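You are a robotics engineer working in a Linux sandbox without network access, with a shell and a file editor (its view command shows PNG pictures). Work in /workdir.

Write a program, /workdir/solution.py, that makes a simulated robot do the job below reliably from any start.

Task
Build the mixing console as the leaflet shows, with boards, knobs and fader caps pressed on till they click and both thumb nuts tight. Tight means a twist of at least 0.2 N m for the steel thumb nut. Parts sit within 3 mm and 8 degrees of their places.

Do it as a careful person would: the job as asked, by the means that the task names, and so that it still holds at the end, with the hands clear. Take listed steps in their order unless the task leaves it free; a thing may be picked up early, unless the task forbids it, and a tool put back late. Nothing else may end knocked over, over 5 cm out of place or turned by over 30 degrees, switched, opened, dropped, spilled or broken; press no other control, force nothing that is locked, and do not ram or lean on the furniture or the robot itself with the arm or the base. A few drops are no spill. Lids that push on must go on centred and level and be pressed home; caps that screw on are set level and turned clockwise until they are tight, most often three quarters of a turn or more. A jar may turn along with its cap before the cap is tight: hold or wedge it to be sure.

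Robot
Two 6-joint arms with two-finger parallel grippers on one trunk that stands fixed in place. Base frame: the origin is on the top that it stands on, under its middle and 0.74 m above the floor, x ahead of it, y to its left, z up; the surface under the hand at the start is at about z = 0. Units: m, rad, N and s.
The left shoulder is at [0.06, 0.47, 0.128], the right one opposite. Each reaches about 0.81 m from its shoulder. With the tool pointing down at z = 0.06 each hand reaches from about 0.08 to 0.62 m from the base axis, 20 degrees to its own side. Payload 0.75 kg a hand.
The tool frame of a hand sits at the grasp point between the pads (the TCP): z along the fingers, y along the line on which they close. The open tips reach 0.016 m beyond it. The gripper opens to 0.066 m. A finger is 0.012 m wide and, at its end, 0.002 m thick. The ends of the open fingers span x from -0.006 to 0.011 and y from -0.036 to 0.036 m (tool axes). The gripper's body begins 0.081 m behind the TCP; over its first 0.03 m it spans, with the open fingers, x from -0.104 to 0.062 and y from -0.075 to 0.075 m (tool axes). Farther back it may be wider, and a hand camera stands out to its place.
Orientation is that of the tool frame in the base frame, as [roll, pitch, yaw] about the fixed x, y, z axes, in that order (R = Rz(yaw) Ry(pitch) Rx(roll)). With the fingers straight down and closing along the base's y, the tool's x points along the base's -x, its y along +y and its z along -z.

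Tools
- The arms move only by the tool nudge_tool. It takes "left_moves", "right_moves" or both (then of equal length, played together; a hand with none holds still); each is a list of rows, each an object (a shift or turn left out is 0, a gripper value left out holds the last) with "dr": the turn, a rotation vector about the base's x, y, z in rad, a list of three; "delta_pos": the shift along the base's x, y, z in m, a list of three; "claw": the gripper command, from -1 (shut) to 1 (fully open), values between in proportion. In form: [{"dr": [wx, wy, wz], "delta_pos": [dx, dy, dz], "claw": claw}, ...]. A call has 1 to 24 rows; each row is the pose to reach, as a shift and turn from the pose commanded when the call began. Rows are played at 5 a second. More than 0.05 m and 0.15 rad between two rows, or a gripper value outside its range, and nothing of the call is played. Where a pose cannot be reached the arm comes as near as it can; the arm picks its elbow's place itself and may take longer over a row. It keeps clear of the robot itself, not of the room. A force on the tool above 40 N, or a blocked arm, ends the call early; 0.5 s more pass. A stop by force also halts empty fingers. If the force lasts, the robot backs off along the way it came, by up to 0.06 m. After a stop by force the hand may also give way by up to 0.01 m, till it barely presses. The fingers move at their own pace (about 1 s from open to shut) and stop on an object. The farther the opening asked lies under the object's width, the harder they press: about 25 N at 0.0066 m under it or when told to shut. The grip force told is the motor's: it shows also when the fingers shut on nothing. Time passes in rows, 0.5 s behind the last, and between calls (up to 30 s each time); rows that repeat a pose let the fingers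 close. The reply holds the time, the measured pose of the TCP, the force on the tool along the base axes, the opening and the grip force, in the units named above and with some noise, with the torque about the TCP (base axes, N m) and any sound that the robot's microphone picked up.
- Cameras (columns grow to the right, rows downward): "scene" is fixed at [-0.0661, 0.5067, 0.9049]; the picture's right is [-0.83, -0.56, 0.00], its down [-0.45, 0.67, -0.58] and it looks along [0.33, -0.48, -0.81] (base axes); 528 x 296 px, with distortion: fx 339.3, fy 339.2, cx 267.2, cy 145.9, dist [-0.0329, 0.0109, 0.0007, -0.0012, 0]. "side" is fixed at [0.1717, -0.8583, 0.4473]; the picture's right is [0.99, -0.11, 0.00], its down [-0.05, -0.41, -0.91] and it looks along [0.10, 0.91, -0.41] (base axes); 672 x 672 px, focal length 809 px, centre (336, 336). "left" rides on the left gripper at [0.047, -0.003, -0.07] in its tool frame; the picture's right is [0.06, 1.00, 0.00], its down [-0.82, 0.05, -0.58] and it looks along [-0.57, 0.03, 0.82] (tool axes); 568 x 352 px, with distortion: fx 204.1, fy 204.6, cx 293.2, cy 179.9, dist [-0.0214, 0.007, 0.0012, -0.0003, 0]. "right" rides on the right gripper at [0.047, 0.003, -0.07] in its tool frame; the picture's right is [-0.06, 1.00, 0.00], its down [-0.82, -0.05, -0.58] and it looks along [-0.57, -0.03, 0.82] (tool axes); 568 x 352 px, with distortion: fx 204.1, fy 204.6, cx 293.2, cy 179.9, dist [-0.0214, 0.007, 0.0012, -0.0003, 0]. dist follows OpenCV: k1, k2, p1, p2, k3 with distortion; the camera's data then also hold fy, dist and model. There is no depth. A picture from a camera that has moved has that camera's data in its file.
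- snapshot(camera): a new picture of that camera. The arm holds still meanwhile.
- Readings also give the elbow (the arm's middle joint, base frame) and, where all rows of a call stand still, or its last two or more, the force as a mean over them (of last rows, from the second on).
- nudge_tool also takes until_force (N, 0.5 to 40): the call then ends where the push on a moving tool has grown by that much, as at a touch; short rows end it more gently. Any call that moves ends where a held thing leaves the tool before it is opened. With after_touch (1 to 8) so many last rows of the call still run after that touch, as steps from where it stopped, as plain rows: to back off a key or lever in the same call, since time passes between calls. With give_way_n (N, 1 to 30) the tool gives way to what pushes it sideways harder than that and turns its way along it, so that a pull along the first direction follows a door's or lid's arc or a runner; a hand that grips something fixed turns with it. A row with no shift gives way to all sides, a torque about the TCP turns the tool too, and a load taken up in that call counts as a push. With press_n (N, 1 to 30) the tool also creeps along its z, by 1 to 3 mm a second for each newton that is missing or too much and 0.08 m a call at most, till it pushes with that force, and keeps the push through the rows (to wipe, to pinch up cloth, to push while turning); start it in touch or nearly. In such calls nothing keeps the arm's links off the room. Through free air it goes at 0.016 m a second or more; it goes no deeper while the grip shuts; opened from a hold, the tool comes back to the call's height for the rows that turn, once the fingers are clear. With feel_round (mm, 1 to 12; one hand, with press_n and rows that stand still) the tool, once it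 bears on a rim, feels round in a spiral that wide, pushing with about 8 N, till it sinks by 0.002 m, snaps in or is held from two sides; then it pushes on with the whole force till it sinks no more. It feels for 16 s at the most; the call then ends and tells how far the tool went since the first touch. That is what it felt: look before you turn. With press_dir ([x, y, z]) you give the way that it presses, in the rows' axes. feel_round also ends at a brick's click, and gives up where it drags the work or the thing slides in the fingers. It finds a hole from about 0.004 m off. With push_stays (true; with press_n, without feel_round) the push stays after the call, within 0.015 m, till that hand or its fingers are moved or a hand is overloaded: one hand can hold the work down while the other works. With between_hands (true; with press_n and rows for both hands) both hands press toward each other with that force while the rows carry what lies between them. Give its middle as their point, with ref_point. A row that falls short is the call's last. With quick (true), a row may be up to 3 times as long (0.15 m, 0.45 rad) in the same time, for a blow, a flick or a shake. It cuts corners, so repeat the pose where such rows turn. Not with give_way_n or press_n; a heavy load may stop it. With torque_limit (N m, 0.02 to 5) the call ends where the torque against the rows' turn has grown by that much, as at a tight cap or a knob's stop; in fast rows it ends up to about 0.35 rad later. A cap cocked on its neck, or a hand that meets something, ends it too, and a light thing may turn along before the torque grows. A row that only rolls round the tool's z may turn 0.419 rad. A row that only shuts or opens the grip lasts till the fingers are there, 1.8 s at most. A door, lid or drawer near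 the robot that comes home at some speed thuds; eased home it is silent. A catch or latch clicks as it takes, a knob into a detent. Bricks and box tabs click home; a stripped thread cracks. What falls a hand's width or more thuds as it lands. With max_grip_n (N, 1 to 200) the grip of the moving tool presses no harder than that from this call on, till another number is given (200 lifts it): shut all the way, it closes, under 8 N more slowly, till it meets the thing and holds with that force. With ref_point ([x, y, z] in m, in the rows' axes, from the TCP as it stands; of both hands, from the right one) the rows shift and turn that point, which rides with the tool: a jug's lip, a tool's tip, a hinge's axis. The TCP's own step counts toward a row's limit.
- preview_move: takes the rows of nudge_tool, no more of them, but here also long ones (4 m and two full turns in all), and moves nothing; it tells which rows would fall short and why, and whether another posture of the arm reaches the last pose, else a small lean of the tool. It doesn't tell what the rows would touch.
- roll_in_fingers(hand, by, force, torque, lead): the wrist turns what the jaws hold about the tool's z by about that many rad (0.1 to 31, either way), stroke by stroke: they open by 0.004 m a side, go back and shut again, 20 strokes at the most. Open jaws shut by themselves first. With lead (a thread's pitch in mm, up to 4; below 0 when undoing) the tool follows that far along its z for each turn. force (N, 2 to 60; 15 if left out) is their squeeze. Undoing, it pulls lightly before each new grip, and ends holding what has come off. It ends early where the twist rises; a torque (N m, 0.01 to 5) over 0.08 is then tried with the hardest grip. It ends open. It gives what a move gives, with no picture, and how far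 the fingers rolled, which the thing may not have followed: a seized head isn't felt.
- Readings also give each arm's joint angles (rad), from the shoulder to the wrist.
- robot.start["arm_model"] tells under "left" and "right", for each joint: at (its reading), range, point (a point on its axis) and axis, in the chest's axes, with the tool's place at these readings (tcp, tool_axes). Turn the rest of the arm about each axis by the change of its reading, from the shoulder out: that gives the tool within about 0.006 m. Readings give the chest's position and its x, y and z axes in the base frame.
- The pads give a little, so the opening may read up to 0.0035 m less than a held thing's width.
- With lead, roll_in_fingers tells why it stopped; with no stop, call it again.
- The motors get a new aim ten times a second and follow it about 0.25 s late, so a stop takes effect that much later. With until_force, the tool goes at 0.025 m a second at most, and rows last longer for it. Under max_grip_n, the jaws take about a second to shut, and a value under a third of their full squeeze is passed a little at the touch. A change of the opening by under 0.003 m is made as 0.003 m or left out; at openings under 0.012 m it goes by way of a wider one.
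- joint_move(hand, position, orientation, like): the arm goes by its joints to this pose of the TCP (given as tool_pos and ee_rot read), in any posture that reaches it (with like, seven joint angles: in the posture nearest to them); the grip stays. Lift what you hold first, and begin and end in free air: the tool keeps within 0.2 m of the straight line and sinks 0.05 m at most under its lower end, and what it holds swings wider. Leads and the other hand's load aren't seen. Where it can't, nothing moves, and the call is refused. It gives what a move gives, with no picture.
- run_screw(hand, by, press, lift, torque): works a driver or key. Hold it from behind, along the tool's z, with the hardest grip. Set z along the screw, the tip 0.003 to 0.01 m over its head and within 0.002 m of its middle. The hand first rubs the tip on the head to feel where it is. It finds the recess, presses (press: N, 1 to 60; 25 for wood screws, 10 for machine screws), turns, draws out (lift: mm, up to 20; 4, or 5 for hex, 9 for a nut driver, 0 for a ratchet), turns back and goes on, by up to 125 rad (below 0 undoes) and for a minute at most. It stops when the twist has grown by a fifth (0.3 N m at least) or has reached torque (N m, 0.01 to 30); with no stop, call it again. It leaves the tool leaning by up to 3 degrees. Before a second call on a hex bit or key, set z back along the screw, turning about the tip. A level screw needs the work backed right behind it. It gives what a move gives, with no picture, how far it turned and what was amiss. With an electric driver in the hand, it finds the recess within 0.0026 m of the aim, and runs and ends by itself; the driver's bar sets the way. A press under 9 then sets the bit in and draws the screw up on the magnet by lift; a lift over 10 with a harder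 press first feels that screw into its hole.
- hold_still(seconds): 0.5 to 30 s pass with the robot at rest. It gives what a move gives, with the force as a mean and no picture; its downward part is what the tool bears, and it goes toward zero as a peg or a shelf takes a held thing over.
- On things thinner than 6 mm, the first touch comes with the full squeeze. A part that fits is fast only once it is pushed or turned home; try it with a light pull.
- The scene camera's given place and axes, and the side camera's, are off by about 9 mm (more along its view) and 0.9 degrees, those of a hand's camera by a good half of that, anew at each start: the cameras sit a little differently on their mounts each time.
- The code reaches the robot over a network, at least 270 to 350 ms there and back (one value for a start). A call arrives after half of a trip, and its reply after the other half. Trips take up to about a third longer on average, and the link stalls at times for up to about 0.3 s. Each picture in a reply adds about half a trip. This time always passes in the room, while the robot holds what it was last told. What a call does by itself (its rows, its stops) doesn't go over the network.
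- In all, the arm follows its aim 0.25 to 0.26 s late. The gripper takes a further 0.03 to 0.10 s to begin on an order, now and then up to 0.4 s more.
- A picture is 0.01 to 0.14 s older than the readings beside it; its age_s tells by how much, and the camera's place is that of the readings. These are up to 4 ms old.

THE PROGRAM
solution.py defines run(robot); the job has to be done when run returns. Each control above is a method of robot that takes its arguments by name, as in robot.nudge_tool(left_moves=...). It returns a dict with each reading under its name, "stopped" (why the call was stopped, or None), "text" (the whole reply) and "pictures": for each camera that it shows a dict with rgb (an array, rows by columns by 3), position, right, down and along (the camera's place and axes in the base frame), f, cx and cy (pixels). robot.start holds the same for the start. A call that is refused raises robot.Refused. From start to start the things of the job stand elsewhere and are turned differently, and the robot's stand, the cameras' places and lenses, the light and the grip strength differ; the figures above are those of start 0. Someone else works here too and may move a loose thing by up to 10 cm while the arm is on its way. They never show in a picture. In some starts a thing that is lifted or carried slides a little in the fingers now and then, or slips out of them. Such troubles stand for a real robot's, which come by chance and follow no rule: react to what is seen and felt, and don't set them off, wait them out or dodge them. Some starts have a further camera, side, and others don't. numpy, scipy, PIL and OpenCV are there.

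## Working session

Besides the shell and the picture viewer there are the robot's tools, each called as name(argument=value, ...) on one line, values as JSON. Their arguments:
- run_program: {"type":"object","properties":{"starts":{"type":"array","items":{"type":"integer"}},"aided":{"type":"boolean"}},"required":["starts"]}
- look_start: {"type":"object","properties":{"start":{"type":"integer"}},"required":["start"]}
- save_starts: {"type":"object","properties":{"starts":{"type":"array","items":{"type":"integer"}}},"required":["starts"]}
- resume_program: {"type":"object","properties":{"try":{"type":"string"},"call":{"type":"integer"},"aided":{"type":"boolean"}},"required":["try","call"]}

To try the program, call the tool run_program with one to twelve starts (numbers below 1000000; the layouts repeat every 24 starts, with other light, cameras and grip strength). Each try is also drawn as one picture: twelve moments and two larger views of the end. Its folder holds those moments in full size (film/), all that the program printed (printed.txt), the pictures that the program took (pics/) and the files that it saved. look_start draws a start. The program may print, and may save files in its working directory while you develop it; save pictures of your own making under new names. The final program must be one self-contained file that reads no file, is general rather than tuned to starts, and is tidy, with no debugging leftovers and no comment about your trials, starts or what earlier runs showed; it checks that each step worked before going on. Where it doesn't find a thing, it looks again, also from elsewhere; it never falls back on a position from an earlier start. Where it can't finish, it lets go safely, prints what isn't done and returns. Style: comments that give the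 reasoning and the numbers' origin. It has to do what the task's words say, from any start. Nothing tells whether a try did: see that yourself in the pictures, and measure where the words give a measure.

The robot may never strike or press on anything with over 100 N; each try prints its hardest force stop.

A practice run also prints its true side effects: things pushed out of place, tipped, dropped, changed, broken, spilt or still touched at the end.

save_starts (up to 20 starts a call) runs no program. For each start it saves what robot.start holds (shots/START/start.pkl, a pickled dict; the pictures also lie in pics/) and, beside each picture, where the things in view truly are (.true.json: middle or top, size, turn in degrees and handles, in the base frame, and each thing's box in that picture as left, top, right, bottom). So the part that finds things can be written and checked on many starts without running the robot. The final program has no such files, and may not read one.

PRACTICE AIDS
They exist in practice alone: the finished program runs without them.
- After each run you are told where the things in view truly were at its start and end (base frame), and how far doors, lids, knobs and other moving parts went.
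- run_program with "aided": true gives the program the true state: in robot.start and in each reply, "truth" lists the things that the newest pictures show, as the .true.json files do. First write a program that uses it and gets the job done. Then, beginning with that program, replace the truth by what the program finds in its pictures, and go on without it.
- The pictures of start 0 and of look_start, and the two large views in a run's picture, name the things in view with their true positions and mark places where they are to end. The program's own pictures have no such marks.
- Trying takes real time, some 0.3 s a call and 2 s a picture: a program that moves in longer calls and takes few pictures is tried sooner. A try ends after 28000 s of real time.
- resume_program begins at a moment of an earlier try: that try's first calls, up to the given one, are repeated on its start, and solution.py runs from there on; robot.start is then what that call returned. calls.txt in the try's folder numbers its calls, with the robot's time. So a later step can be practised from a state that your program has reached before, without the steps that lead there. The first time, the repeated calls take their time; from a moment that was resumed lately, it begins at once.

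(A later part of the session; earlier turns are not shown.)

run_program(starts=[88,89,90,91,92,93,94,96,97,98,99,100], aided=true)

```text
start 88: the program ran to its end; ended at 1440 s after 756 calls; force stops 0; side effects: none; picture: runs/036_start88/film.png
truly, at the start (base frame, m): console case middle [0.29, 0.022, 0.024], turned -89.0 degrees; needle meter middle [0.411, -0.34, 0.011], turned -76.0 degrees; faceplate middle [0.242, 0.322, 0.014], turned -101.0 degrees; red channel board middle [0.253, -0.203, 0.016], turned -87.0 degrees; yellow channel board middle [0.25, -0.145, 0.016], turned -90.0 degrees; green channel board middle [0.237, -0.271, 0.016], turned -74.0 degrees; blue channel board middle [0.177, -0.337, 0.016], turned -92.0 degrees; steel thumb nut middle [0.404, -0.18, 0.007], turned -95.0 degrees; steel thumb nut middle [0.392, -0.241, 0.007], turned -112.0 degrees; red fader cap middle [0.347, -0.18, 0.007], turned -89.0 degrees; console knob middle [0.432, 0.194, 0.009], turned -97.0 degrees; yellow fader cap middle [0.407, -0.286, 0.007], turned -78.0 degrees; console knob middle [0.496, 0.268, 0.009], turned -63.0 degrees; green fader cap middle [0.412, -0.142, 0.007], turned -95.0 degrees; console knob middle [0.411, 0.28, 0.009], turned -95.0 degrees; blue fader cap middle [0.344, -0.225, 0.007], turned -60.0 degrees
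truly, at the end (base frame, m): console case middle [0.289, 0.022, 0.024], turned -89.0 degrees; needle meter middle [0.347, 0.023, 0.017], turned -89.0 degrees; faceplate middle [0.29, 0.022, 0.042], turned -89.0 degrees; red channel board middle [0.27, 0.081, 0.028], turned -89.0 degrees; yellow channel board middle [0.271, 0.041, 0.028], turned -89.0 degrees; green channel board middle [0.272, 0.001, 0.028], turned -89.0 degrees; blue channel board middle [0.273, -0.039, 0.028], turned -89.0 degrees; steel thumb nut middle [0.233, -0.079, 0.037], turned -110.0 degrees; steel thumb nut middle [0.345, 0.123, 0.037], turned -65.0 degrees; red fader cap middle [0.248, 0.081, 0.039], turned -89.0 degrees; console knob middle [0.302, 0.082, 0.041], turned -129.0 degrees; yellow fader cap middle [0.249, 0.041, 0.039], turned -90.0 degrees; console knob middle [0.305, -0.038, 0.041], turned -115.0 degrees; green fader cap middle [0.25, 0.001, 0.039], turned -89.0 degrees; console knob middle [0.304, 0.002, 0.041], turned -122.0 degrees; blue fader cap middle [0.251, -0.039, 0.039], turned -89.0 degrees
Setback: the blue board isn't under the hand.
The console is built.

start 89: the program ran to its end; ended at 1424 s after 766 calls; force stops 0; side effects: none; picture: runs/036_start89/film.png
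truly, at the start (base frame, m): console case middle [0.233, -0.018, 0.024], turned -92.0 degrees; needle meter middle [0.433, -0.319, 0.011], turned -100.0 degrees; faceplate middle [0.25, 0.313, 0.014], turned -104.0 degrees; red channel board middle [0.25, -0.254, 0.016], turned -86.0 degrees; yellow channel board middle [0.199, -0.191, 0.016], turned -91.0 degrees; green channel board middle [0.242, -0.321, 0.016], turned -92.0 degrees; blue channel board middle [0.293, -0.418, 0.016], turned -66.0 degrees; steel thumb nut middle [0.375, -0.122, 0.007], turned -82.0 degrees; steel thumb nut middle [0.393, -0.243, 0.007], turned -86.0 degrees; red fader cap middle [0.39, -0.181, 0.007], turned -64.0 degrees; console knob middle [0.409, 0.197, 0.009], turned -102.0 degrees; yellow fader cap middle [0.343, -0.35, 0.007], turned -68.0 degrees; console knob middle [0.482, 0.239, 0.009], turned -114.0 degrees; green fader cap middle [0.407, -0.082, 0.007], turned -67.0 degrees; console knob middle [0.434, 0.144, 0.009], turned -98.0 degrees; blue fader cap middle [0.303, -0.188, 0.007], turned -115.0 degrees
truly, at the end (base frame, m): console case middle [0.232, -0.018, 0.024], turned -91.0 degrees; needle meter middle [0.29, -0.019, 0.017], turned -91.0 degrees; faceplate middle [0.231, -0.018, 0.042], turned -91.0 degrees; red channel board middle [0.216, 0.043, 0.028], turned -91.0 degrees; yellow channel board middle [0.215, 0.003, 0.028], turned -92.0 degrees; green channel board middle [0.214, -0.037, 0.028], turned -91.0 degrees; blue channel board middle [0.213, -0.077, 0.028], turned -92.0 degrees; steel thumb nut middle [0.172, -0.116, 0.037], turned -92.0 degrees; steel thumb nut middle [0.292, 0.081, 0.037], turned -57.0 degrees; red fader cap middle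 [0.194, 0.043, 0.039], turned -92.0 degrees; console knob middle [0.247, 0.002, 0.041], turned -136.0 degrees; yellow fader cap middle [0.193, 0.003, 0.039], turned -92.0 degrees; console knob middle [0.246, -0.038, 0.041], turned -169.0 degrees; green fader cap middle [0.192, -0.037, 0.039], turned -91.0 degrees; console knob middle [0.248, 0.042, 0.041], turned -132.0 degrees; blue fader cap middle [0.191, -0.077, 0.039], turned -91.0 degrees
Setback: the nut isn't under the hand.
Setback: the right arm stopped: stopped in row 6 (right hand): the held thing left the tool; the commanded pose is now the measured one.
Setback: the right arm stopped: stopped in row 5 (right hand): the held thing left the tool; the commanded pose is now the measured one.
The console is built.

start 90: the program ran to its end; ended at 1276 s after 707 calls; force stops 0; side effects: none; picture: runs/036_start90/film.png
truly, at the start (base frame, m): console case middle [0.313, -0.012, 0.024], turned -87.0 degrees; needle meter middle [0.477, -0.329, 0.011], turned -69.0 degrees; faceplate middle [0.264, 0.309, 0.014], turned -95.0 degrees; red channel board middle [0.232, -0.246, 0.016], turned -90.0 degrees; yellow channel board middle [0.25, -0.195, 0.016], turned -90.0 degrees; green channel board middle [0.219, -0.312, 0.016], turned -78.0 degrees; blue channel board middle [0.316, -0.433, 0.016], turned -60.0 degrees; steel thumb nut middle [0.432, -0.202, 0.007], turned -84.0 degrees; steel thumb nut middle [0.486, -0.22, 0.007], turned -95.0 degrees; red fader cap middle [0.369, -0.238, 0.007], turned -77.0 degrees; console knob middle [0.295, 0.154, 0.009], turned -101.0 degrees; yellow fader cap middle [0.416, -0.321, 0.007], turned -89.0 degrees; console knob middle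 [0.431, 0.366, 0.009], turned -118.0 degrees; green fader cap middle [0.353, -0.185, 0.007], turned -95.0 degrees; console knob middle [0.388, 0.231, 0.009], turned -57.0 degrees; blue fader cap middle [0.43, -0.25, 0.007], turned -114.0 degrees
truly, at the end (base frame, m): console case middle [0.312, -0.012, 0.024], turned -87.0 degrees; needle meter middle [0.37, -0.008, 0.017], turned -87.0 degrees; faceplate middle [0.312, -0.012, 0.042], turned -87.0 degrees; red channel board middle [0.291, 0.047, 0.028], turned -87.0 degrees; yellow channel board middle [0.293, 0.007, 0.028], turned -87.0 degrees; green channel board middle [0.296, -0.033, 0.028], turned -87.0 degrees; blue channel board middle [0.298, -0.073, 0.028], turned -87.0 degrees; steel thumb nut middle [0.26, -0.115, 0.037], turned -73.0 degrees; steel thumb nut middle [0.365, 0.091, 0.037], turned -110.0 degrees; red fader cap middle [0.269, 0.046, 0.039], turned -87.0 degrees; console knob middle [0.323, 0.049, 0.041], turned -92.0 degrees; yellow fader cap middle [0.271, 0.006, 0.039], turned -87.0 degrees; console knob middle [0.33, -0.071, 0.041], turned -175.0 degrees; green fader cap middle [0.274, -0.034, 0.039], turned -87.0 degrees; console knob middle [0.325, 0.009, 0.041], turned -85.0 degrees; blue fader cap middle [0.276, -0.074, 0.039], turned -87.0 degrees
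Setback: the green board isn't under the hand.
The console is built.

start 91: the program ran to its end; ended at 1757 s after 963 calls; force stops 0; side effects: none; picture: runs/036_start91/film.png
truly, at the start (base frame, m): console case middle [0.291, 0.038, 0.024], turned -95.0 degrees; needle meter middle [0.35, -0.343, 0.011], turned -68.0 degrees; faceplate middle [0.266, 0.333, 0.014], turned -102.0 degrees; red channel board middle [0.248, -0.2, 0.016], turned -91.0 degrees; yellow channel board middle [0.25, -0.145, 0.016], turned -90.0 degrees; green channel board middle [0.234, -0.258, 0.016], turned -92.0 degrees; blue channel board middle [0.151, -0.332, 0.016], turned -97.0 degrees; steel thumb nut middle [0.423, -0.178, 0.007], turned -100.0 degrees; steel thumb nut middle [0.42, -0.273, 0.007], turned -103.0 degrees; red fader cap middle [0.424, -0.139, 0.007], turned -82.0 degrees; console knob middle [0.468, 0.156, 0.009], turned -105.0 degrees; yellow fader cap middle [0.251, -0.307, 0.007], turned -96.0 degrees; console knob middle [0.48, 0.288, 0.009], turned -65.0 degrees; green fader cap middle [0.363, -0.178, 0.007], turned -107.0 degrees; console knob middle [0.492, 0.243, 0.009], turned -117.0 degrees; blue fader cap middle [0.346, -0.248, 0.007], turned -119.0 degrees
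truly, at the end (base frame, m): console case middle [0.291, 0.037, 0.024], turned -95.0 degrees; needle meter middle [0.349, 0.033, 0.017], turned -95.0 degrees; faceplate middle [0.292, 0.037, 0.042], turned -95.0 degrees; red channel board middle [0.278, 0.099, 0.028], turned -95.0 degrees; yellow channel board middle [0.275, 0.059, 0.028], turned -95.0 degrees; green channel board middle [0.271, 0.019, 0.028], turned -95.0 degrees; blue channel board middle [0.268, -0.021, 0.028], turned -95.0 degrees; steel thumb nut middle [0.225, -0.057, 0.037], turned -92.0 degrees; steel thumb nut middle [0.357, 0.132, 0.037], turned -73.0 degrees; red fader cap middle [0.256, 0.101, 0.039], turned -95.0 degrees; console knob middle [0.31, 0.096, 0.041], turned -112.0 degrees; yellow fader cap middle [0.253, 0.061, 0.039], turned 85.0 degrees; console knob middle [0.303, 0.016, 0.041], turned -93.0 degrees; green fader cap middle [0.249, 0.021, 0.039], turned -95.0 degrees; console knob middle [0.307, 0.056, 0.041], turned -153.0 degrees; blue fader cap middle [0.246, -0.019, 0.039], turned -95.0 degrees
Setback: the nut doesn't go in.
The console is built.

start 92: the program ran to its end; ended at 1454 s after 767 calls; force stops 0; side effects: none; picture: runs/036_start92/film.png
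truly, at the start (base frame, m): console case middle [0.273, 0.039, 0.024], turned -87.0 degrees; needle meter middle [0.376, -0.363, 0.011], turned -54.0 degrees; faceplate middle [0.274, 0.34, 0.014], turned -95.0 degrees; red channel board middle [0.22, -0.204, 0.016], turned -82.0 degrees; yellow channel board middle [0.216, -0.145, 0.016], turned -92.0 degrees; green channel board middle [0.214, -0.269, 0.016], turned -93.0 degrees; blue channel board middle [0.218, -0.35, 0.016], turned -67.0 degrees; steel thumb nut middle [0.398, -0.05, 0.007], turned -109.0 degrees; steel thumb nut middle [0.398, -0.171, 0.007], turned -98.0 degrees; red fader cap middle [0.325, -0.172, 0.007], turned -96.0 degrees; console knob middle [0.439, 0.244, 0.009], turned -81.0 degrees; yellow fader cap middle [0.404, -0.266, 0.007], turned -94.0 degrees; console knob middle [0.471, 0.391, 0.009], turned -66.0 degrees; green fader cap middle [0.332, -0.125, 0.007], turned -93.0 degrees; console knob middle [0.501, 0.245, 0.009], turned -121.0 degrees; blue fader cap middle [0.397, -0.226, 0.007], turned -93.0 degrees
truly, at the end (base frame, m): console case middle [0.274, 0.039, 0.024], turned -87.0 degrees; needle meter middle [0.332, 0.042, 0.017], turned -87.0 degrees; faceplate middle [0.274, 0.039, 0.042], turned -87.0 degrees; red channel board middle [0.252, 0.098, 0.028], turned -87.0 degrees; yellow channel board middle [0.254, 0.058, 0.028], turned -87.0 degrees; green channel board middle [0.257, 0.018, 0.028], turned -87.0 degrees; blue channel board middle [0.259, -0.022, 0.028], turned -87.0 degrees; steel thumb nut middle [0.221, -0.064, 0.037], turned 177.0 degrees; steel thumb nut middle [0.326, 0.142, 0.037], turned -115.0 degrees; red fader cap middle [0.23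, 0.097, 0.039], turned -87.0 degrees; console knob middle [0.284, 0.1, 0.041], turned -113.0 degrees; yellow fader cap middle [0.232, 0.057, 0.039], turned -87.0 degrees; console knob middle [0.291, -0.02, 0.041], turned -116.0 degrees; green fader cap middle [0.235, 0.017, 0.039], turned -87.0 degrees; console knob middle [0.286, 0.06, 0.041], turned -147.0 degrees; blue fader cap middle [0.237, -0.023, 0.039], turned -88.0 degrees
The console is built.

start 93: the program ran to its end; ended at 1435 s after 774 calls; force stops 0; side effects: none; picture: runs/036_start93/film.png
truly, at the start (base frame, m): console case middle [0.319, -0.017, 0.024], turned -92.0 degrees; needle meter middle [0.406, -0.318, 0.011], turned -89.0 degrees; faceplate middle [0.264, 0.278, 0.014], turned -104.0 degrees; red channel board middle [0.249, -0.258, 0.016], turned -84.0 degrees; yellow channel board middle [0.251, -0.199, 0.016], turned -90.0 degrees; green channel board middle [0.163, -0.324, 0.016], turned -83.0 degrees; blue channel board middle [0.217, -0.416, 0.016], turned -73.0 degrees; steel thumb nut middle [0.412, -0.235, 0.007], turned -105.0 degrees; steel thumb nut middle [0.406, -0.187, 0.007], turned -69.0 degrees; red fader cap middle [0.364, -0.234, 0.007], turned -81.0 degrees; console knob middle [0.414, 0.195, 0.009], turned -121.0 degrees; yellow fader cap middle [0.292, -0.342, 0.007], turned -84.0 degrees; console knob middle [0.445, 0.293, 0.009], turned -121.0 degrees; green fader cap middle [0.344, -0.188, 0.007], turned -91.0 degrees; console knob middle [0.413, 0.235, 0.009], turned -64.0 degrees; blue fader cap middle [0.325, -0.308, 0.007], turned -85.0 degrees
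truly, at the end (base frame, m): console case middle [0.317, -0.016, 0.024], turned -92.0 degrees; needle meter middle [0.375, -0.018, 0.017], turned -92.0 degrees; faceplate middle [0.316, -0.016, 0.042], turned -92.0 degrees; red channel board middle [0.301, 0.044, 0.028], turned -92.0 degrees; yellow channel board middle [0.3, 0.004, 0.028], turned -92.0 degrees; green channel board middle [0.298, -0.036, 0.028], turned -92.0 degrees; blue channel board middle [0.297, -0.076, 0.028], turned -92.0 degrees; steel thumb nut middle [0.378, 0.082, 0.037], turned -93.0 degrees; steel thumb nut middle [0.256, -0.115, 0.037], turned -79.0 degrees; red fader cap middle [0.279, 0.045, 0.039], turned -92.0 degrees; console knob middle [0.333, 0.043, 0.041], turned -133.0 degrees; yellow fader cap middle [0.278, 0.005, 0.039], turned -92.0 degrees; console knob middle [0.329, -0.077, 0.041], turned -156.0 degrees; green fader cap middle [0.276, -0.035, 0.039], turned -92.0 degrees; console knob middle [0.332, 0.003, 0.041], turned -91.0 degrees; blue fader cap middle [0.275, -0.075, 0.039], turned -92.0 degrees
The console is built.

start 94: the program ran to its end; ended at 1463 s after 773 calls; force stops 0; side effects: none; picture: runs/036_start94/film.png
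truly, at the start (base frame, m): console case middle [0.251, 0.039, 0.024], turned -94.0 degrees; needle meter middle [0.338, -0.351, 0.011], turned -95.0 degrees; faceplate middle [0.235, 0.348, 0.014], turned -97.0 degrees; red channel board middle [0.213, -0.214, 0.016], turned -92.0 degrees; yellow channel board middle [0.195, -0.151, 0.016], turned -99.0 degrees; green channel board middle [0.262, -0.286, 0.016], turned -91.0 degrees; blue channel board middle [0.225, -0.351, 0.016], turned -80.0 degrees; steel thumb nut middle [0.398, -0.181, 0.007], turned -94.0 degrees; steel thumb nut middle [0.402, -0.278, 0.007], turned -85.0 degrees; red fader cap middle [0.296, -0.13, 0.007], turned -92.0 degrees; console knob middle [0.36, 0.21, 0.009], turned -71.0 degrees; yellow fader cap middle [0.428, -0.228, 0.007], turned -72.0 degrees; console knob middle [0.507, 0.314, 0.009], turned -123.0 degrees; green fader cap middle [0.324, -0.176, 0.007], turned -119.0 degrees; console knob middle [0.363, 0.296, 0.009], turned -72.0 degrees; blue fader cap middle [0.353, -0.224, 0.007], turned -89.0 degrees
truly, at the end (base frame, m): console case middle [0.251, 0.039, 0.024], turned -94.0 degrees; needle meter middle [0.31, 0.035, 0.017], turned -94.0 degrees; faceplate middle [0.251, 0.038, 0.042], turned -94.0 degrees; red channel board middle [0.238, 0.1, 0.028], turned -94.0 degrees; yellow channel board middle [0.235, 0.06, 0.028], turned -94.0 degrees; green channel board middle [0.232, 0.02, 0.028], turned -94.0 degrees; blue channel board middle [0.229, -0.02, 0.028], turned -94.0 degrees; steel thumb nut middle [0.186, -0.057, 0.037], turned -89.0 degrees; steel thumb nut middle [0.316, 0.134, 0.037], turned -79.0 degrees; red fader cap middle [0.216, 0.101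, 0.039], turned -94.0 degrees; console knob middle [0.27, 0.098, 0.041], turned -91.0 degrees; yellow fader cap middle [0.213, 0.061, 0.039], turned -94.0 degrees; console knob middle [0.261, -0.022, 0.041], turned 169.0 degrees; green fader cap middle [0.21, 0.021, 0.039], turned -94.0 degrees; console knob middle [0.267, 0.058, 0.041], turned -109.0 degrees; blue fader cap middle [0.207, -0.019, 0.039], turned -94.0 degrees
The console is built.

start 96: the program ran to its end; ended at 1461 s after 790 calls; force stops 0; side effects: none; picture: runs/036_start96/film.png
truly, at the start (base frame, m): console case middle [0.295, 0.031, 0.024], turned -97.0 degrees; needle meter middle [0.39, -0.338, 0.011], turned -68.0 degrees; faceplate middle [0.261, 0.339, 0.014], turned -94.0 degrees; red channel board middle [0.18, -0.215, 0.016], turned -94.0 degrees; yellow channel board middle [0.26, -0.153, 0.016], turned -86.0 degrees; green channel board middle [0.251, -0.271, 0.016], turned -92.0 degrees; blue channel board middle [0.287, -0.371, 0.016], turned -57.0 degrees; steel thumb nut middle [0.454, -0.157, 0.007], turned -115.0 degrees; steel thumb nut middle [0.424, -0.269, 0.007], turned -77.0 degrees; red fader cap middle [0.393, -0.194, 0.007], turned -95.0 degrees; console knob middle [0.42, 0.183, 0.009], turned -91.0 degrees; yellow fader cap middle [0.445, -0.208, 0.007], turned -75.0 degrees; console knob middle [0.416, 0.376, 0.009], turned -76.0 degrees; green fader cap middle [0.438, -0.075, 0.007], turned -92.0 degrees; console knob middle [0.417, 0.224, 0.009], turned -103.0 degrees; blue fader cap middle [0.371, -0.157, 0.007], turned -106.0 degrees
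truly, at the end (base frame, m): console case middle [0.294, 0.032, 0.024], turned -97.0 degrees; needle meter middle [0.352, 0.026, 0.017], turned -97.0 degrees; faceplate middle [0.295, 0.031, 0.042], turned -97.0 degrees; red channel board middle [0.283, 0.093, 0.028], turned -96.0 degrees; yellow channel board middle [0.279, 0.054, 0.028], turned -97.0 degrees; green channel board middle [0.274, 0.014, 0.028], turned -97.0 degrees; blue channel board middle [0.269, -0.026, 0.028], turned -97.0 degrees; steel thumb nut middle [0.225, -0.061, 0.037], turned -107.0 degrees; steel thumb nut middle [0.363, 0.124, 0.037], turned -88.0 degrees; red fader cap middle [0.261, 0.096, 0.039], turned -97.0 degrees; console knob middle [0.315, 0.09, 0.041], turned -121.0 degrees; yellow fader cap middle [0.257, 0.056, 0.039], turned -97.0 degrees; console knob middle [0.301, -0.029, 0.041], turned -134.0 degrees; green fader cap middle [0.252, 0.016, 0.039], turned -98.0 degrees; console knob middle [0.31, 0.05, 0.041], turned -113.0 degrees; blue fader cap middle [0.248, -0.023, 0.039], turned -97.0 degrees
Setback: the green board isn't under the hand.
The console is built.

start 97: the program ran to its end; ended at 1379 s after 718 calls; force stops 0; side effects: none; picture: runs/036_start97/film.png
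truly, at the start (base frame, m): console case middle [0.259, -0.019, 0.024], turned -83.0 degrees; needle meter middle [0.38, -0.384, 0.011], turned -82.0 degrees; faceplate middle [0.242, 0.285, 0.014], turned -73.0 degrees; red channel board middle [0.258, -0.247, 0.016], turned -93.0 degrees; yellow channel board middle [0.25, -0.195, 0.016], turned -90.0 degrees; green channel board middle [0.219, -0.318, 0.016], turned -72.0 degrees; blue channel board middle [0.243, -0.394, 0.016], turned -101.0 degrees; steel thumb nut middle [0.409, -0.11, 0.007], turned -105.0 degrees; steel thumb nut middle [0.393, -0.273, 0.007], turned -86.0 degrees; red fader cap middle [0.419, -0.172, 0.007], turned -112.0 degrees; console knob middle [0.457, 0.193, 0.009], turned -114.0 degrees; yellow fader cap middle [0.429, -0.209, 0.007], turned -93.0 degrees; console knob middle [0.484, 0.331, 0.009], turned -55.0 degrees; green fader cap middle [0.338, -0.193, 0.007], turned -110.0 degrees; console knob middle [0.397, 0.147, 0.009], turned -60.0 degrees; blue fader cap middle [0.319, -0.319, 0.007], turned -83.0 degrees
truly, at the end (base frame, m): console case middle [0.258, -0.018, 0.024], turned -83.0 degrees; needle meter middle [0.315, -0.011, 0.017], turned -83.0 degrees; faceplate middle [0.258, -0.018, 0.042], turned -83.0 degrees; red channel board middle [0.233, 0.039, 0.028], turned -83.0 degrees; yellow channel board middle [0.238, 0.0, 0.028], turned -83.0 degrees; green channel board middle [0.243, -0.04, 0.028], turned -83.0 degrees; blue channel board middle [0.247, -0.08, 0.028], turned -84.0 degrees; steel thumb nut middle [0.212, -0.124, 0.037], turned -142.0 degrees; steel thumb nut middle [0.304, 0.088, 0.037], turned -80.0 degrees; red fader cap middle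 [0.211, 0.037, 0.039], turned -83.0 degrees; console knob middle [0.27, 0.003, 0.041], turned -139.0 degrees; yellow fader cap middle [0.216, -0.003, 0.039], turned -83.0 degrees; console knob middle [0.279, -0.076, 0.041], turned -97.0 degrees; green fader cap middle [0.221, -0.043, 0.039], turned -84.0 degrees; console knob middle [0.265, 0.043, 0.041], turned -82.0 degrees; blue fader cap middle [0.225, -0.082, 0.039], turned -84.0 degrees
Setback: the yellow board isn't under the hand.
The console is built.

start 98: the program ran to its end; ended at 1389 s after 737 calls; force stops 0; side effects: none; picture: runs/036_start98/film.png
truly, at the start (base frame, m): console case middle [0.24, 0.031, 0.024], turned -97.0 degrees; needle meter middle [0.353, -0.343, 0.011], turned -75.0 degrees; faceplate middle [0.244, 0.364, 0.014], turned -93.0 degrees; red channel board middle [0.254, -0.221, 0.016], turned -91.0 degrees; yellow channel board middle [0.201, -0.153, 0.016], turned -87.0 degrees; green channel board middle [0.25, -0.273, 0.016], turned -90.0 degrees; blue channel board middle [0.236, -0.371, 0.016], turned -63.0 degrees; steel thumb nut middle [0.383, -0.085, 0.007], turned -90.0 degrees; steel thumb nut middle [0.387, -0.267, 0.007], turned -88.0 degrees; red fader cap middle [0.344, -0.194, 0.007], turned -98.0 degrees; console knob middle [0.397, 0.24, 0.009], turned -81.0 degrees; yellow fader cap middle [0.391, -0.228, 0.007], turned -104.0 degrees; console knob middle [0.481, 0.281, 0.009], turned -68.0 degrees; green fader cap middle [0.34, -0.141, 0.007], turned -126.0 degrees; console knob middle [0.352, 0.207, 0.009], turned -75.0 degrees; blue fader cap middle [0.339, -0.266, 0.007], turned -113.0 degrees
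truly, at the end (base frame, m): console case middle [0.24, 0.032, 0.024], turned -96.0 degrees; needle meter middle [0.297, 0.025, 0.017], turned -96.0 degrees; faceplate middle [0.24, 0.032, 0.042], turned -96.0 degrees; red channel board middle [0.228, 0.093, 0.028], turned -96.0 degrees; yellow channel board middle [0.224, 0.054, 0.028], turned -96.0 degrees; green channel board middle [0.219, 0.014, 0.028], turned -96.0 degrees; blue channel board middle [0.215, -0.026, 0.028], turned -96.0 degrees; steel thumb nut middle [0.171, -0.061, 0.037], turned -90.0 degrees; steel thumb nut middle [0.308, 0.125, 0.037], turned -34.0 degrees; red fader cap middle [0.206, 0.096, 0.039], turned -97.0 degrees; console knob middle [0.256, 0.05, 0.041], turned -117.0 degrees; yellow fader cap middle [0.202, 0.056, 0.039], turned -97.0 degrees; console knob middle [0.251, 0.01, 0.041], turned -108.0 degrees; green fader cap middle [0.198, 0.016, 0.039], turned -97.0 degrees; console knob middle [0.26, 0.09, 0.041], turned -81.0 degrees; blue fader cap middle [0.193, -0.024, 0.039], turned -97.0 degrees
The console is built.

start 99: the program ran to its end; ended at 1344 s after 715 calls; force stops 0; side effects: none; picture: runs/036_start99/film.png
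truly, at the start (base frame, m): console case middle [0.242, -0.011, 0.024], turned -91.0 degrees; needle meter middle [0.398, -0.374, 0.011], turned -94.0 degrees; faceplate middle [0.277, 0.298, 0.014], turned -92.0 degrees; red channel board middle [0.226, -0.25, 0.016], turned -96.0 degrees; yellow channel board middle [0.264, -0.181, 0.016], turned -86.0 degrees; green channel board middle [0.229, -0.317, 0.016], turned -85.0 degrees; blue channel board middle [0.224, -0.414, 0.016], turned -113.0 degrees; steel thumb nut middle [0.403, -0.224, 0.007], turned -79.0 degrees; steel thumb nut middle [0.425, -0.295, 0.007], turned -79.0 degrees; red fader cap middle [0.4, -0.144, 0.007], turned -59.0 degrees; console knob middle [0.358, 0.077, 0.009], turned -119.0 degrees; yellow fader cap middle [0.316, -0.235, 0.007], turned -52.0 degrees; console knob middle [0.417, 0.324, 0.009], turned -75.0 degrees; green fader cap middle [0.413, -0.183, 0.007], turned -90.0 degrees; console knob middle [0.411, 0.161, 0.009], turned -114.0 degrees; blue fader cap middle [0.318, -0.324, 0.007], turned -76.0 degrees
truly, at the end (base frame, m): console case middle [0.241, -0.01, 0.024], turned -90.0 degrees; needle meter middle [0.299, -0.01, 0.017], turned -90.0 degrees; faceplate middle [0.241, -0.011, 0.042], turned -90.0 degrees; red channel board middle [0.223, 0.05, 0.028], turned -90.0 degrees; yellow channel board middle [0.223, 0.01, 0.028], turned -90.0 degrees; green channel board middle [0.223, -0.03, 0.028], turned -90.0 degrees; blue channel board middle [0.222, -0.07, 0.028], turned -90.0 degrees; steel thumb nut middle [0.182, -0.11, 0.037], turned -95.0 degrees; steel thumb nut middle [0.299, 0.09, 0.037], turned -68.0 degrees; red fader cap middle [0.201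, 0.05, 0.039], turned -90.0 degrees; console knob middle [0.255, 0.05, 0.041], turned -135.0 degrees; yellow fader cap middle [0.201, 0.01, 0.039], turned -90.0 degrees; console knob middle [0.254, -0.07, 0.041], turned -117.0 degrees; green fader cap middle [0.201, -0.03, 0.039], turned -90.0 degrees; console knob middle [0.255, 0.01, 0.041], turned -133.0 degrees; blue fader cap middle [0.2, -0.07, 0.039], turned -90.0 degrees
The console is built.

start 100: the program ran to its end; ended at 2205 s after 1140 calls; force stops 0; side effects: none; picture: runs/036_start100/film.png
truly, at the start (base frame, m): console case middle [0.295, 0.036, 0.024], turned -93.0 degrees; needle meter middle [0.435, -0.332, 0.011], turned -75.0 degrees; faceplate middle [0.267, 0.367, 0.014], turned -93.0 degrees; red channel board middle [0.256, -0.206, 0.016], turned -83.0 degrees; yellow channel board middle [0.243, -0.141, 0.016], turned -88.0 degrees; green channel board middle [0.253, -0.282, 0.016], turned -90.0 degrees; blue channel board middle [0.147, -0.364, 0.016], turned -91.0 degrees; steel thumb nut middle [0.43, -0.047, 0.007], turned -98.0 degrees; steel thumb nut middle [0.435, -0.159, 0.007], turned -72.0 degrees; red fader cap middle [0.419, -0.116, 0.007], turned -95.0 degrees; console knob middle [0.445, 0.205, 0.009], turned -57.0 degrees; yellow fader cap middle [0.376, -0.263, 0.007], turned -123.0 degrees; console knob middle [0.535, 0.333, 0.009], turned -84.0 degrees; green fader cap middle [0.349, -0.135, 0.007], turned -82.0 degrees; console knob middle [0.458, 0.306, 0.009], turned -91.0 degrees; blue fader cap middle [0.355, -0.227, 0.007], turned -84.0 degrees
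truly, at the end (base frame, m): console case middle [0.295, 0.036, 0.024], turned -93.0 degrees; needle meter middle [0.353, 0.033, 0.017], turned -93.0 degrees; faceplate middle [0.296, 0.036, 0.042], turned -93.0 degrees; red channel board middle [0.28, 0.097, 0.028], turned -93.0 degrees; yellow channel board middle [0.278, 0.057, 0.028], turned -93.0 degrees; green channel board middle [0.276, 0.017, 0.028], turned -93.0 degrees; blue channel board middle [0.274, -0.023, 0.028], turned -93.0 degrees; steel thumb nut middle [0.232, -0.061, 0.037], turned -100.0 degrees; steel thumb nut middle [0.358, 0.133, 0.043], turned 16.0 degrees; red fader cap middle [0.258, 0.098, 0.039], turned -93.0 degrees; console knob middle [0.312, 0.095, 0.041], turned -67.0 degrees; yellow fader cap middle [0.256, 0.058, 0.039], turned -93.0 degrees; console knob middle [0.306, -0.025, 0.041], turned -128.0 degrees; green fader cap middle [0.254, 0.018, 0.039], turned -93.0 degrees; console knob middle [0.308, 0.015, 0.041], turned -138.0 degrees; blue fader cap middle [0.252, -0.022, 0.039], turned -93.0 degrees
Setback: the nut isn't in its place.
Setback: the fingers didn't get the nut.
Setback: the nut isn't under the hand.
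Setback: the nut isn't under the hand.
Setback: the nut isn't under the hand.
Setback: the nut can't be set upright.
Not done: rear thumb nut.
```

```bash
cd /workdir; for r in runs/036_*; do echo -n "$r "; for k in meter board plate nut knob cap; do echo -n "$k $(cat $r/notes.txt 2>/dev/null | grep -c "PECK $k") "; done; echo; done; grep -n "SEAT rear" runs/036_start100/notes.txt; W=220 ./nt 36.100 0 9999 'SEAT|SETB' 
```

```text
runs/036_start100 meter 1 board 8 plate 1 nut 10 knob 5 cap 7 
runs/036_start88 meter 1 board 6 plate 1 nut 3 knob 6 cap 4 
runs/036_start89 meter 1 board 6 plate 1 nut 2 knob 4 cap 4 
runs/036_start90 meter 1 board 4 plate 1 nut 2 knob 5 cap 4 
runs/036_start91 meter 1 board 4 plate 1 nut 29 knob 9 cap 4 
runs/036_start92 meter 1 board 4 plate 1 nut 3 knob 7 cap 5 
runs/036_start93 meter 1 board 5 plate 1 nut 3 knob 4 cap 5 
runs/036_start94 meter 1 board 4 plate 1 nut 4 knob 5 cap 5 
runs/036_start96 meter 1 board 4 plate 1 nut 3 knob 12 cap 4 
runs/036_start97 meter 1 board 4 plate 1 nut 2 knob 5 cap 4 
runs/036_start98 meter 3 board 4 plate 1 nut 3 knob 5 cap 4 
runs/036_start99 meter 3 board 4 plate 1 nut 2 knob 5 cap 4 
562:[489 891s] SEAT rear thumb nut
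45 SEAT meter
76 SEATED meter True False [-0.1 -0. -0. -0.2 0.2 0.1]
76 SEAT red board
132 SEATED red board True True [-0. -0. 0. 0. 0. -0.]
132 SEAT yellow board
166 SEATED yellow board True True [0. 0. 0. -0. 0. 0.]
166 SEAT green board
194 SEATED green board True True [-0. 0. 0. -0. -0. 0.]
194 SEAT blue board
318 SEATED blue board True True [0. -0. -0. -0. -0. 0.]
318 SEAT faceplate
358 SEATED faceplate True False [0.1 0.1 -0.1 -0.2 0.4 -0.1]
358 SEAT front thumb nut
394 SEATED front thumb nut True False [0. -0. -0. 0.1 0. 0.]
489 SEATED front thumb nut True True [-0. -0.3 -0. 0.4 -0.1 -5.9]
489 SEAT rear thumb nut
596 SEATED rear thumb nut None False [0. 0. 0. 0. 0. 0.]
596 SETBACK the nut isn't in its place
658 SETBACK the fingers didn't get the nut
667 SETBACK the nut isn't under the hand
677 SETBACK the nut isn't under the hand
687 SETBACK the nut isn't under the hand
877 SETBACK the nut can't be set upright
877 SEAT red board's knob
909 SEATED red board's knob True True [-0. -0. -0. -0.1 0. -0.]
909 SEAT yellow board's knob
936 SEATED yellow board's knob True True [0. -0. 0. -0.1 -0.1 -0.]
936 SEAT green board's knob
971 SEATED green board's knob True True [-0. -0. 0. -0.1 -0.1 0.]
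971 SEAT blue board's knob
1004 SEATED blue board's knob True True [-0. 0. -0. -0.1 -0.1 0.]
1004 SEAT red fader cap
1032 SEATED red fader cap True True [-0. -0. -0. -0. 0.1 -0.]
1032 SEAT yellow fader cap
1070 SEATED yellow fader cap True True [-0. -0. 0. -0. 0. -0.]
1070 SEAT green fader cap
1111 SEATED green fader cap True True [0. 0. -0. 0. 0. -0.]
1111 SEAT blue fader cap
1139 SEATED blue fader cap True True [0. 0. 0. 0. -0. -0.]
```

```bash
cd /workdir; W=210 ./nt 36.100 505 660 'PECK|look|inhand|CHECK|SEAT|SETB|sunk|lower|PLAN|RIGHT' | head -120
```

```text
508 PLAN nut 0.01 left open 38.2 grip 0.0 margin 0.45 0.48 None
512 look case 0.69/257 0.9; nut 0.92/53 1.2;
515 look nut 0.87/69 1.1;
522 CHECK shut nut est [161.8 -58.1 7.] true-est [0.2 1.1 -0.] yaw 56.87 -19.0 tilt 0.0 0
524 look nut 0.90/89 3.0;
524 inhand nut [0.1 2.1 0. 0.6 -0.1 -0.8] [2. -0.2 -2.3] 24.2
524 CHECK held nut est [161.6 -57.1 34.3] true-est [0.4 1.1 -0.3] yaw 56.89 -19.0 tilt 2.17 0
527 look case 0.79/625 0.5; nut 0.93/88 2.7;
527 inhand nut [0.2 6.8 0. 0.4 -0. 0.7] [2.6 -0. -0.7] 24.2
527 CHECK held nut est [356.9 130.7 74.8] true-est [0.1 0.3 -1.8] yaw 86.6 12.0 tilt 4.75 1
529 look case 0.78/599 0.3; nut 0.98/88 2.4;
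529 inhand nut [0.1 7.2 0. 0.6 -0.1 0.1] [1.1 0. -2.1] 24.2
529 CHECK held nut est [358.7 130.7 66.5] true-est [0.3 0.3 -1.5] yaw 86.75 12.0 tilt 0.32 4
532 PECK nut [0. 0.] [-0.3 0.2] [1. -0.4 -0.2 -2. -1.2 12.6] [-2.3 0.1]
534 look case 0.78/579 0.4; nut 0.90/80 4.3;
534 inhand nut [-0. 16.6 0. -1.3 -0.1 -0.4] [2.5 0. -3.4] 24.2
534 CHECK held nut est [358.3 129.3 58.6] true-est [0.7 -0.3 -1.6] yaw 86.44 12.0 tilt 10.28 7
541 PECK nut [0.8 0.] [0.6 -0.5] [0.1 -0.5 -0.2 -1.2 -0.6 12.7] [-1.3 -0.1]
543 look case 0.83/590 0.2; nut 0.87/76 3.1;
543 inhand nut [-0.2 23. 0.1 -2.6 -0.1 -0.9] [1.6 0. -2.7] 24.2
543 CHECK held nut est [358.6 129.4 60.4] true-est [0.4 -0.4 -1.4] yaw 86.39 12.0 tilt 6.52 4
550 PECK nut [-0.8 0.] [-0.9 0.3] [0. -0.2 0. -3.3 -2.1 12.5] [-3.6 0.2]
552 look case 0.85/606 0.5; nut 0.73/72 2.7;
552 inhand nut [-0.2 23.8 0.1 -3.2 -0.1 -1.] [-1.8 0.1 2.] 24.2
552 CHECK held nut est [360.2 127.3 58.] true-est [0.8 -0.3 -1.] yaw 86.78 12.0 tilt 1.06 7
558 PECK nut [0. 0.8] [-0. 0.8] [0.5 -1.8 0.1 -1.9 -2. 12.4] [-2.4 0.8]
560 look case 0.84/602 0.2; nut 0.92/72 1.4;
560 inhand nut [-0.1 33.8 0. -6.5 -0.1 0.5] [-0.8 0.1 1.2] 24.2
560 CHECK held nut est [360.2 127.6 57.8] true-est [-0.2 0.4 -0.8] yaw 86.72 12.0 tilt 11.74 12
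567 PECK nut [0. -0.8] [-0.7 -1.] [0.6 0.1 -0.1 -2. -0. 12.9] [-1.4 -1.]
569 look case 0.88/550 0.6; nut 0.89/72 1.5;
569 inhand nut [-0.2 34.7 0. -6.9 -0.1 0.9] [-0.7 0.1 1.4] 24.2
569 CHECK held nut est [358.4 128.8 60.] true-est [0.6 1.2 -1.] yaw 86.56 12.0 tilt 0.97 2
573 PECK nut [0.8 0.8] [0.8 1.] [1.2 -1.4 -0.1 -0.3 -0.6 10.8] [-0.5 0.3]
575 look case 0.86/510 0.3; nut 0.84/76 0.4;
575 inhand nut [0.1 43.6 -0.1 -9.3 0.1 2.7] [-0.1 0. 0.3] 24.2
575 CHECK held nut est [357.9 129.1 59.] true-est [0.1 1.9 -0.] yaw 86.24 12.0 tilt 10.48 12
579 PECK nut [-0.8 -0.8] [-0.2 -1.] [0.9 -0.2 -0.1 -3.7 -1.8 12.5] [-3. -0.3]
581 look case 0.88/481 0.5; nut 0.85/74 0.1;
581 inhand nut [0.3 44.7 -0.1 -9.6 0.1 2.9] [-0.1 -0. 0.1] 24.2
581 CHECK held nut est [358.9 125.7 60.8] true-est [0.1 1.3 0.2] yaw 86.67 13.0 tilt 1.45 3
587 PECK nut [0.8 -0.8] [-0. -0.8] [0.3 -0.7 -0.2 -1.2 -1.1 6.5] [-1.1 0.3]
588 look case 0.85/379 0.4; nut 0.46/67 1.7;
588 inhand nut [0.3 44.7 -0.1 -9.6 0.1 2.9] [-0.3 0. -1.6] 24.2
588 CHECK held nut est [359. 129.4 49.5] true-est [-0. 1.6 0.5] yaw 86.62 13.0 tilt 0.66 18
588 sunk? [0.3 -0.6 -0.2 -1.1 -0.7 6.5]
589 lower [-0.1 -0. -0.2 -2.3 -1.4 3.6] [0.8 -0.6 2.4]
590 lower [-0.3 0.4 -0.1 -3.3 -1.9 2.8] [0.7 -1. 2.8]
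596 look case 0.96/366 0.6;
596 SEATED rear thumb nut None False [0. 0. 0. 0. 0. 0.]
596 CHECK seated nut est [358.3 130.6 42.9] true-est [-0.3 2.4 0.1] yaw 86.79 16.0 tilt 0.01 0
596 SETBACK the nut isn't in its place
598 look case 0.93/281 0.6; leaflet 1.00/79 0.8; red cap 1.00/29 0.5; green cap 1.00/47 0.6; knob 1.00/13 0.5; knob 1.00/16 0.5;
600 CHECK found nut est [369.1 151.5 42.1] true-est [-11.1 -18.5 0.9] yaw 175.12 16.0 tilt 90.0 0
600 look leaflet 1.00/150 0.2; red cap 0.97/40 0.2; knob 1.00/13 0.2; knob 1.00/19 0.1; knob 1.00/20 0.2; knob 1.00/26 0.2; nut 0.71/43 9.8;
603 look
605 CHECK found nut est [348.6 131.4 42.1] true-est [9.4 1.6 0.9] yaw -90.59 16.0 tilt 90.0 0
605 look case 0.94/249 0.9; leaflet 1.00/94 0.7; red cap 1.00/31 0.3; green cap 0.98/44 0.3; knob 1.00/15 0.4; knob 1.00/20 0.5; nut 0.72/35 15.3;
608 look
610 look case 0.90/281 0.7; leaflet 1.00/76 0.5; red cap 1.00/28 0.4; green cap 0.96/40 0.5; knob 0.94/13 0.3; knob 0.94/15 0.3;
612 look leaflet 1.00/150 0.6; red cap 0.97/38 0.5; knob 1.00/15 0.3; knob 1.00/18 0.1; knob 1.00/21 0.2; knob 1.00/26 0.3;
614 CHECK found nut est [349.4 145.4 42.1] true-est [8.6 -12.4 0.9] yaw -171.62 16.0 tilt 90.0 0
614 look case 0.90/606 0.4; leaflet 1.00/70 0.6; knob 1.00/12 0.5; nut 0.75/20 9.7;
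617 look case 0.89/282 0.5;
619 look case 0.94/298 0.8; leaflet 1.00/71 0.4; red cap 1.00/28 0.3; green cap 1.00/38 0.4; knob 1.00/11 0.3; knob 1.00/16 0.4;
621 look leaflet 1.00/121 0.5; knob 0.97/26 0.3; knob 1.00/18 0.1; knob 1.00/25 0.2;
623 look case 0.91/627 0.4; leaflet 1.00/69 0.2; knob 1.00/12 0.2;
625 look case 0.94/415 0.3; leaflet 1.00/43 0.7; knob 1.00/13 0.5; knob 1.00/15 0.3; knob 1.00/14 0.3; knob 1.00/15 0.1;
627 look leaflet 1.00/86 0.4; knob 1.00/13 0.4; knob 1.00/18 0.5; knob 1.00/16 0.2; knob 1.00/20 0.1;
629 look case 0.88/705 0.4; leaflet 1.00/60 0.5; knob 1.00/12 0.2; knob 1.00/9 0.2;
631 look leaflet 1.00/114 0.7; knob 1.00/16 0.1; knob 1.00/28 0.2; knob 1.00/20 0.2; knob 1.00/33 0.2;
633 look knob 1.00/16 0.2; knob 1.00/17 0.3; knob 1.00/15 0.2;
635 look case 0.91/271 0.8; leaflet 1.00/67 0.6;
638 look case 0.87/301 1.1; yellow cap 0.94/17 0.3; green cap 0.93/25 0.2; blue cap 1.00/27 0.1;
640 look leaflet 1.00/78 0.6; red cap 1.00/34 0.2; yellow cap 1.00/30 0.1; green cap 0.98/40 0.4; blue cap 1.00/26 0.3;
642 CHECK found nut est [212.3 -76.4 42.1] true-est [19.7 15.4 -5.1] yaw -93.62 -100.0 tilt 90.0 0
642 look case 0.96/547 0.2; leaflet 1.00/54 0.4; red cap 0.94/17 0.1; yellow cap 1.00/19 0.1; green cap 0.83/23 0.1; blue cap 1.00/13 0.1; nut 0.80/31 6.7;
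645 CHECK found nut est [227.9 -81.6 42.1] true-est [4.1 20.6 -5.1] yaw 175.69 -100.0 tilt 90.0 0
645 look case 0.88/593 0.9; nut 0.75/28 11.1;
645 RIGHTING nut 90.0 15.0 0.47 left (270, 34) [78.2 160. 2.]
650 look nut 0.57/55 0.5;
657 CHECK shut nut est [227.9 -81.7 42.1] true-est [4.1 20.7 -5.1] yaw 176.54 -100.0 tilt 90.0 0
658 SETBACK the fingers didn't get the nut
```

```bash
cd /workdir; W=220 ./nt 36.91 0 9999 'SEAT.*nut|SETB' ; W=170 ./nt 36.91 0 9999 'PECK nut|held nut|inhand nut|seated nut|PLAN nut|shut nut' | sed -E 's/CHECK //; s/yaw [-0-9.]+ [-0-9.]+ //' | head -70
```

```text
241 SEAT front thumb nut
302 SEATED front thumb nut True False [0. 0. 0. -0. 0.1 0.]
381 SEATED front thumb nut True True [-0.2 -0.2 0. 0.4 0.1 -5.9]
381 SEAT rear thumb nut
501 SETBACK the nut doesn't go in
593 SEATED rear thumb nut True False [-0. 0. -0. 0.1 0.2 -0.1]
667 SEATED rear thumb nut True True [-0.3 0.6 -0. -0.4 0. -4.9]
241 PLAN nut 0.02 right open 38.2 grip 0.0 margin 0.45 0.54 None
250 shut nut est [425.1 -177.1 7.] true-est [-1.1 -0.9 -0.] tilt 0.0 0
252 inhand nut [-0.3 1.3 -0.3 -0.6 0.1 0.8] [1.6 -0.1 -1.8] 25.0
252 held nut est [425.1 -178. 36.2] true-est [-1.1 -0. -0.2] tilt 1.76 0
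255 inhand nut [-0.2 1.7 -0.3 -0.5 0.2 0.7] [1. 0.2 -1.7] 25.0
255 held nut est [224.9 -55.9 75.8] true-est [-0.9 0.9 0.2] tilt 0.48 2
257 inhand nut [-0.1 1.8 -0.3 -0.5 0.3 0.6] [0.6 0.1 -1.3] 25.0
257 held nut est [226.9 -56.3 65.7] true-est [-0.9 0.3 -0.7] tilt 0.2 2
259 PECK nut [0. 0.] [0.2 -0.2] [-0.5 0.7 -0. 1.9 1.3 12.4] [-1.3 -1.9]
261 inhand nut [0.1 2. -0.3 -0.4 0.2 0.4] [0.9 -0.2 -1.6] 25.0
261 held nut est [227.5 -54.8 56.6] true-est [-1.5 0.8 -0.6] tilt 0.92 2
265 PECK nut [0.8 0.] [0.9 0.1] [-0.9 1.1 -0.1 0.5 -0.4 11.8] [0.4 -0.5]
267 inhand nut [0.2 2.3 -0.3 -0.4 0.2 0.3] [1. -0. -1.6] 25.0
267 held nut est [226.9 -57. 59.8] true-est [-0.9 1. -0.8] tilt 1.26 1
273 PECK nut [-0.8 0.] [-1. -0.5] [-0.6 1.1 0. 1.6 1.8 12.6] [-1.8 -1.5]
275 inhand nut [0.3 2.5 -0.3 -0.4 0.2 0.2] [1. -0.1 -1.6] 25.0
275 held nut est [226.4 -54.8 56.9] true-est [-1.4 0.8 -0.9] tilt 1.41 2
281 PECK nut [0. 0.8] [0.2 0.9] [-1.1 1.4 0. 0.9 1.5 12.8] [-1.5 -0.9]
283 inhand nut [0.4 2.8 -0.3 -0.3 0.2 0.1] [1.2 -0. -1.9] 25.0
283 held nut est [226.1 -55.8 57.6] true-est [-1.1 0.8 -0.6] tilt 1.99 2
286 PECK nut [0. -0.8] [0.1 -0.7] [-1.5 1.3 -0.2 1.8 0.8 12.9] [-0.8 -1.8]
288 inhand nut [0.4 3. -0.3 -0.3 0.2 -0.] [1. -0.1 -1.8] 25.0
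288 held nut est [227.1 -54.7 56.8] true-est [-1.1 0.7 -0.8] tilt 2.06 2
294 PECK nut [0.8 0.8] [1. 0.9] [-1.4 1.3 -0.1 -0.5 -1.3 3.4] [1.3 0.5]
295 inhand nut [0.4 3. -0.3 -0.2 0.2 -0.1] [0.5 -0.1 -1.2] 25.0
295 held nut est [226. -57.8 46.5] true-est [-1. 1.8 -1.5] tilt 2.07 2
302 seated nut est [225.7 -56.4 43.] true-est [-0.7 0.4 -0.] tilt 0.03 0
381 seated nut est [226.2 -56.3 37.1] true-est [-1.2 -0.7 -0.1] tilt 0.24 0
381 PLAN nut 0.02 right open 38.2 grip 0.0 margin 0.45 0.58 [160. 20.]
390 shut nut est [422.5 -271.9 7.] true-est [-2.5 -1.1 0.] tilt 0.0 0
392 inhand nut [0.2 -0.9 -0.1 0.9 0.1 -1.] [1.8 -0.2 -2.2] 24.6
392 held nut est [421.8 -272.2 36.9] true-est [-1.8 -0.8 0.1] tilt 0.36 0
400 PLAN nut 0.0 left open 38.2 grip 0.0 margin 0.59 0.48 None
414 shut nut est [159.8 20.7 7.] true-est [-0.8 0.3 -0.] tilt 0.0 0
416 inhand nut [0. -1.6 -0.1 0.6 -0. -1.1] [-0.7 -0.2 0.3] 24.2
416 held nut est [161.7 20. 33.9] true-est [-0.7 1. 0.1] tilt 0.57 0
419 inhand nut [0.3 6.6 -0.1 -0. -0. 0.5] [3.8 -0.3 -1.3] 24.2
419 held nut est [359.2 133.7 74.1] true-est [0.8 -1.7 -1.1] tilt 8.45 5
421 inhand nut [0.3 6.7 -0.1 0.3 -0. -0.1] [1.1 -0.1 -2.2] 24.2
421 held nut est [358.9 133.3 66.2] true-est [1.1 -1.3 -1.2] tilt 0.12 4
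425 PECK nut [0. 0.] [-0.1 0.1] [0.8 -0.5 0. -1.3 -1.6 13.1] [-2. -0.4]
427 inhand nut [0.3 7.5 -0.1 0.2 -0. -0.4] [0.9 -0.1 -1.4] 24.2
427 held nut est [360. 131.3 56.7] true-est [1. -1.3 -1.7] tilt 1.76 1
433 PECK nut [0.8 0.] [0.9 -0.2] [1.5 -1.3 -0.1 -0.6 -1.3 13.6] [-1.4 0.1]
435 inhand nut [0.3 8. -0.1 0.3 -0.1 -0.6] [0.8 -0.1 -1.3] 24.2
435 held nut est [359.9 132.1 57.1] true-est [1.1 -2.1 -2.1] tilt 2.5 1
439 PECK nut [-0.8 0.] [-1. 0.1] [0.3 -0.3 0.2 -1.9 -2.6 13.6] [-3.2 -0.4]
441 inhand nut [0.1 8.3 -0.1 0.3 -0.1 -0.8] [0.7 -0. -1.1] 24.2
441 held nut est [360.2 130.9 58.] true-est [1.8 -1.9 -2.] tilt 0.83 1
444 PECK nut [0. 0.8] [0.1 1.] [0.7 -0.9 -0.1 -0.7 -1.9 13.9] [-2. 0.4]
446 inhand nut [0. 8.5 -0.1 0.3 -0.1 -0.9] [0.5 -0.1 -0.8] 24.2
446 held nut est [360.4 132.2 57.1] true-est [1.6 -2.2 -2.1] tilt 1.58 1
452 PECK nut [0. -0.8] [-0.3 -1.1] [1.3 -0.8 -0.1 -2.2 -1.3 13.6] [-2.2 -1.2]
454 inhand nut [-0.1 8.7 -0.1 0.4 -0.2 -1.] [0.4 -0. -0.8] 24.2
454 held nut est [359.1 130.7 58.3] true-est [0.9 -1.7 -2.3] tilt 1.64 1
456 PECK nut [0.8 0.8] [0.8 0.8] [1.5 -1.5 -0.1 -0.3 -1.1 14.] [-1.1 0.3]
458 inhand nut [-0.2 8.8 -0.1 0.4 -0.2 -1.1] [0.4 -0. -0.7] 24.2
458 held nut est [359.7 132.9 58.3] true-est [1.3 -1.9 -2.3] tilt 2.37 2
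462 PECK nut [-0.8 -0.8] [-0.7 -0.7] [0. 0. 0. -2.2 -1.4 14.] [-2.3 -1.2]
464 inhand nut [-0.3 9. -0.1 0.4 -0.2 -1.1] [0.3 0. -0.5] 24.2
464 held nut est [359.5 130.1 58.3] true-est [1.5 -2.1 -2.3] tilt 0.08 0
467 PECK nut [0.8 -0.8] [0.7 -0.8] [0.6 -0.2 -0.2 -1.5 -0.1 14.] [-0.9 -1.2]
469 inhand nut [-0.4 9.1 -0.1 0.4 -0.2 -1.2] [0.1 0. -0.3] 24.2
469 held nut est [358.1 130.9 57.9] true-est [1.9 -1.9 -1.9] tilt 0.79 0
475 PECK nut [-0.8 0.8] [-1.2 0.6] [0.2 -0.4 -0. -1.1 -2. 13.9] [-2.3 0.]
477 inhand nut [-0.4 9.2 -0.1 0.4 -0.3 -1.2] [0.3 -0. -0.6] 24.2
477 held nut est [359.8 131.3 58.3] true-est [1.2 -2.3 -2.3] tilt 0.56 0
481 PECK nut [1.6 0.] [1.5 -0.1] [1.2 -0.5 -0.2 -1.4 -0.8 14.] [-1.4 -0.8]
483 inhand nut [-0.5 9.3 -0.1 0.4 -0.3 -1.3] [0.1 -0. -0.4] 24.2
483 held nut est [358.8 131.4 57.5] true-est [1.2 -2.4 -2.5] tilt 1.43 1
```

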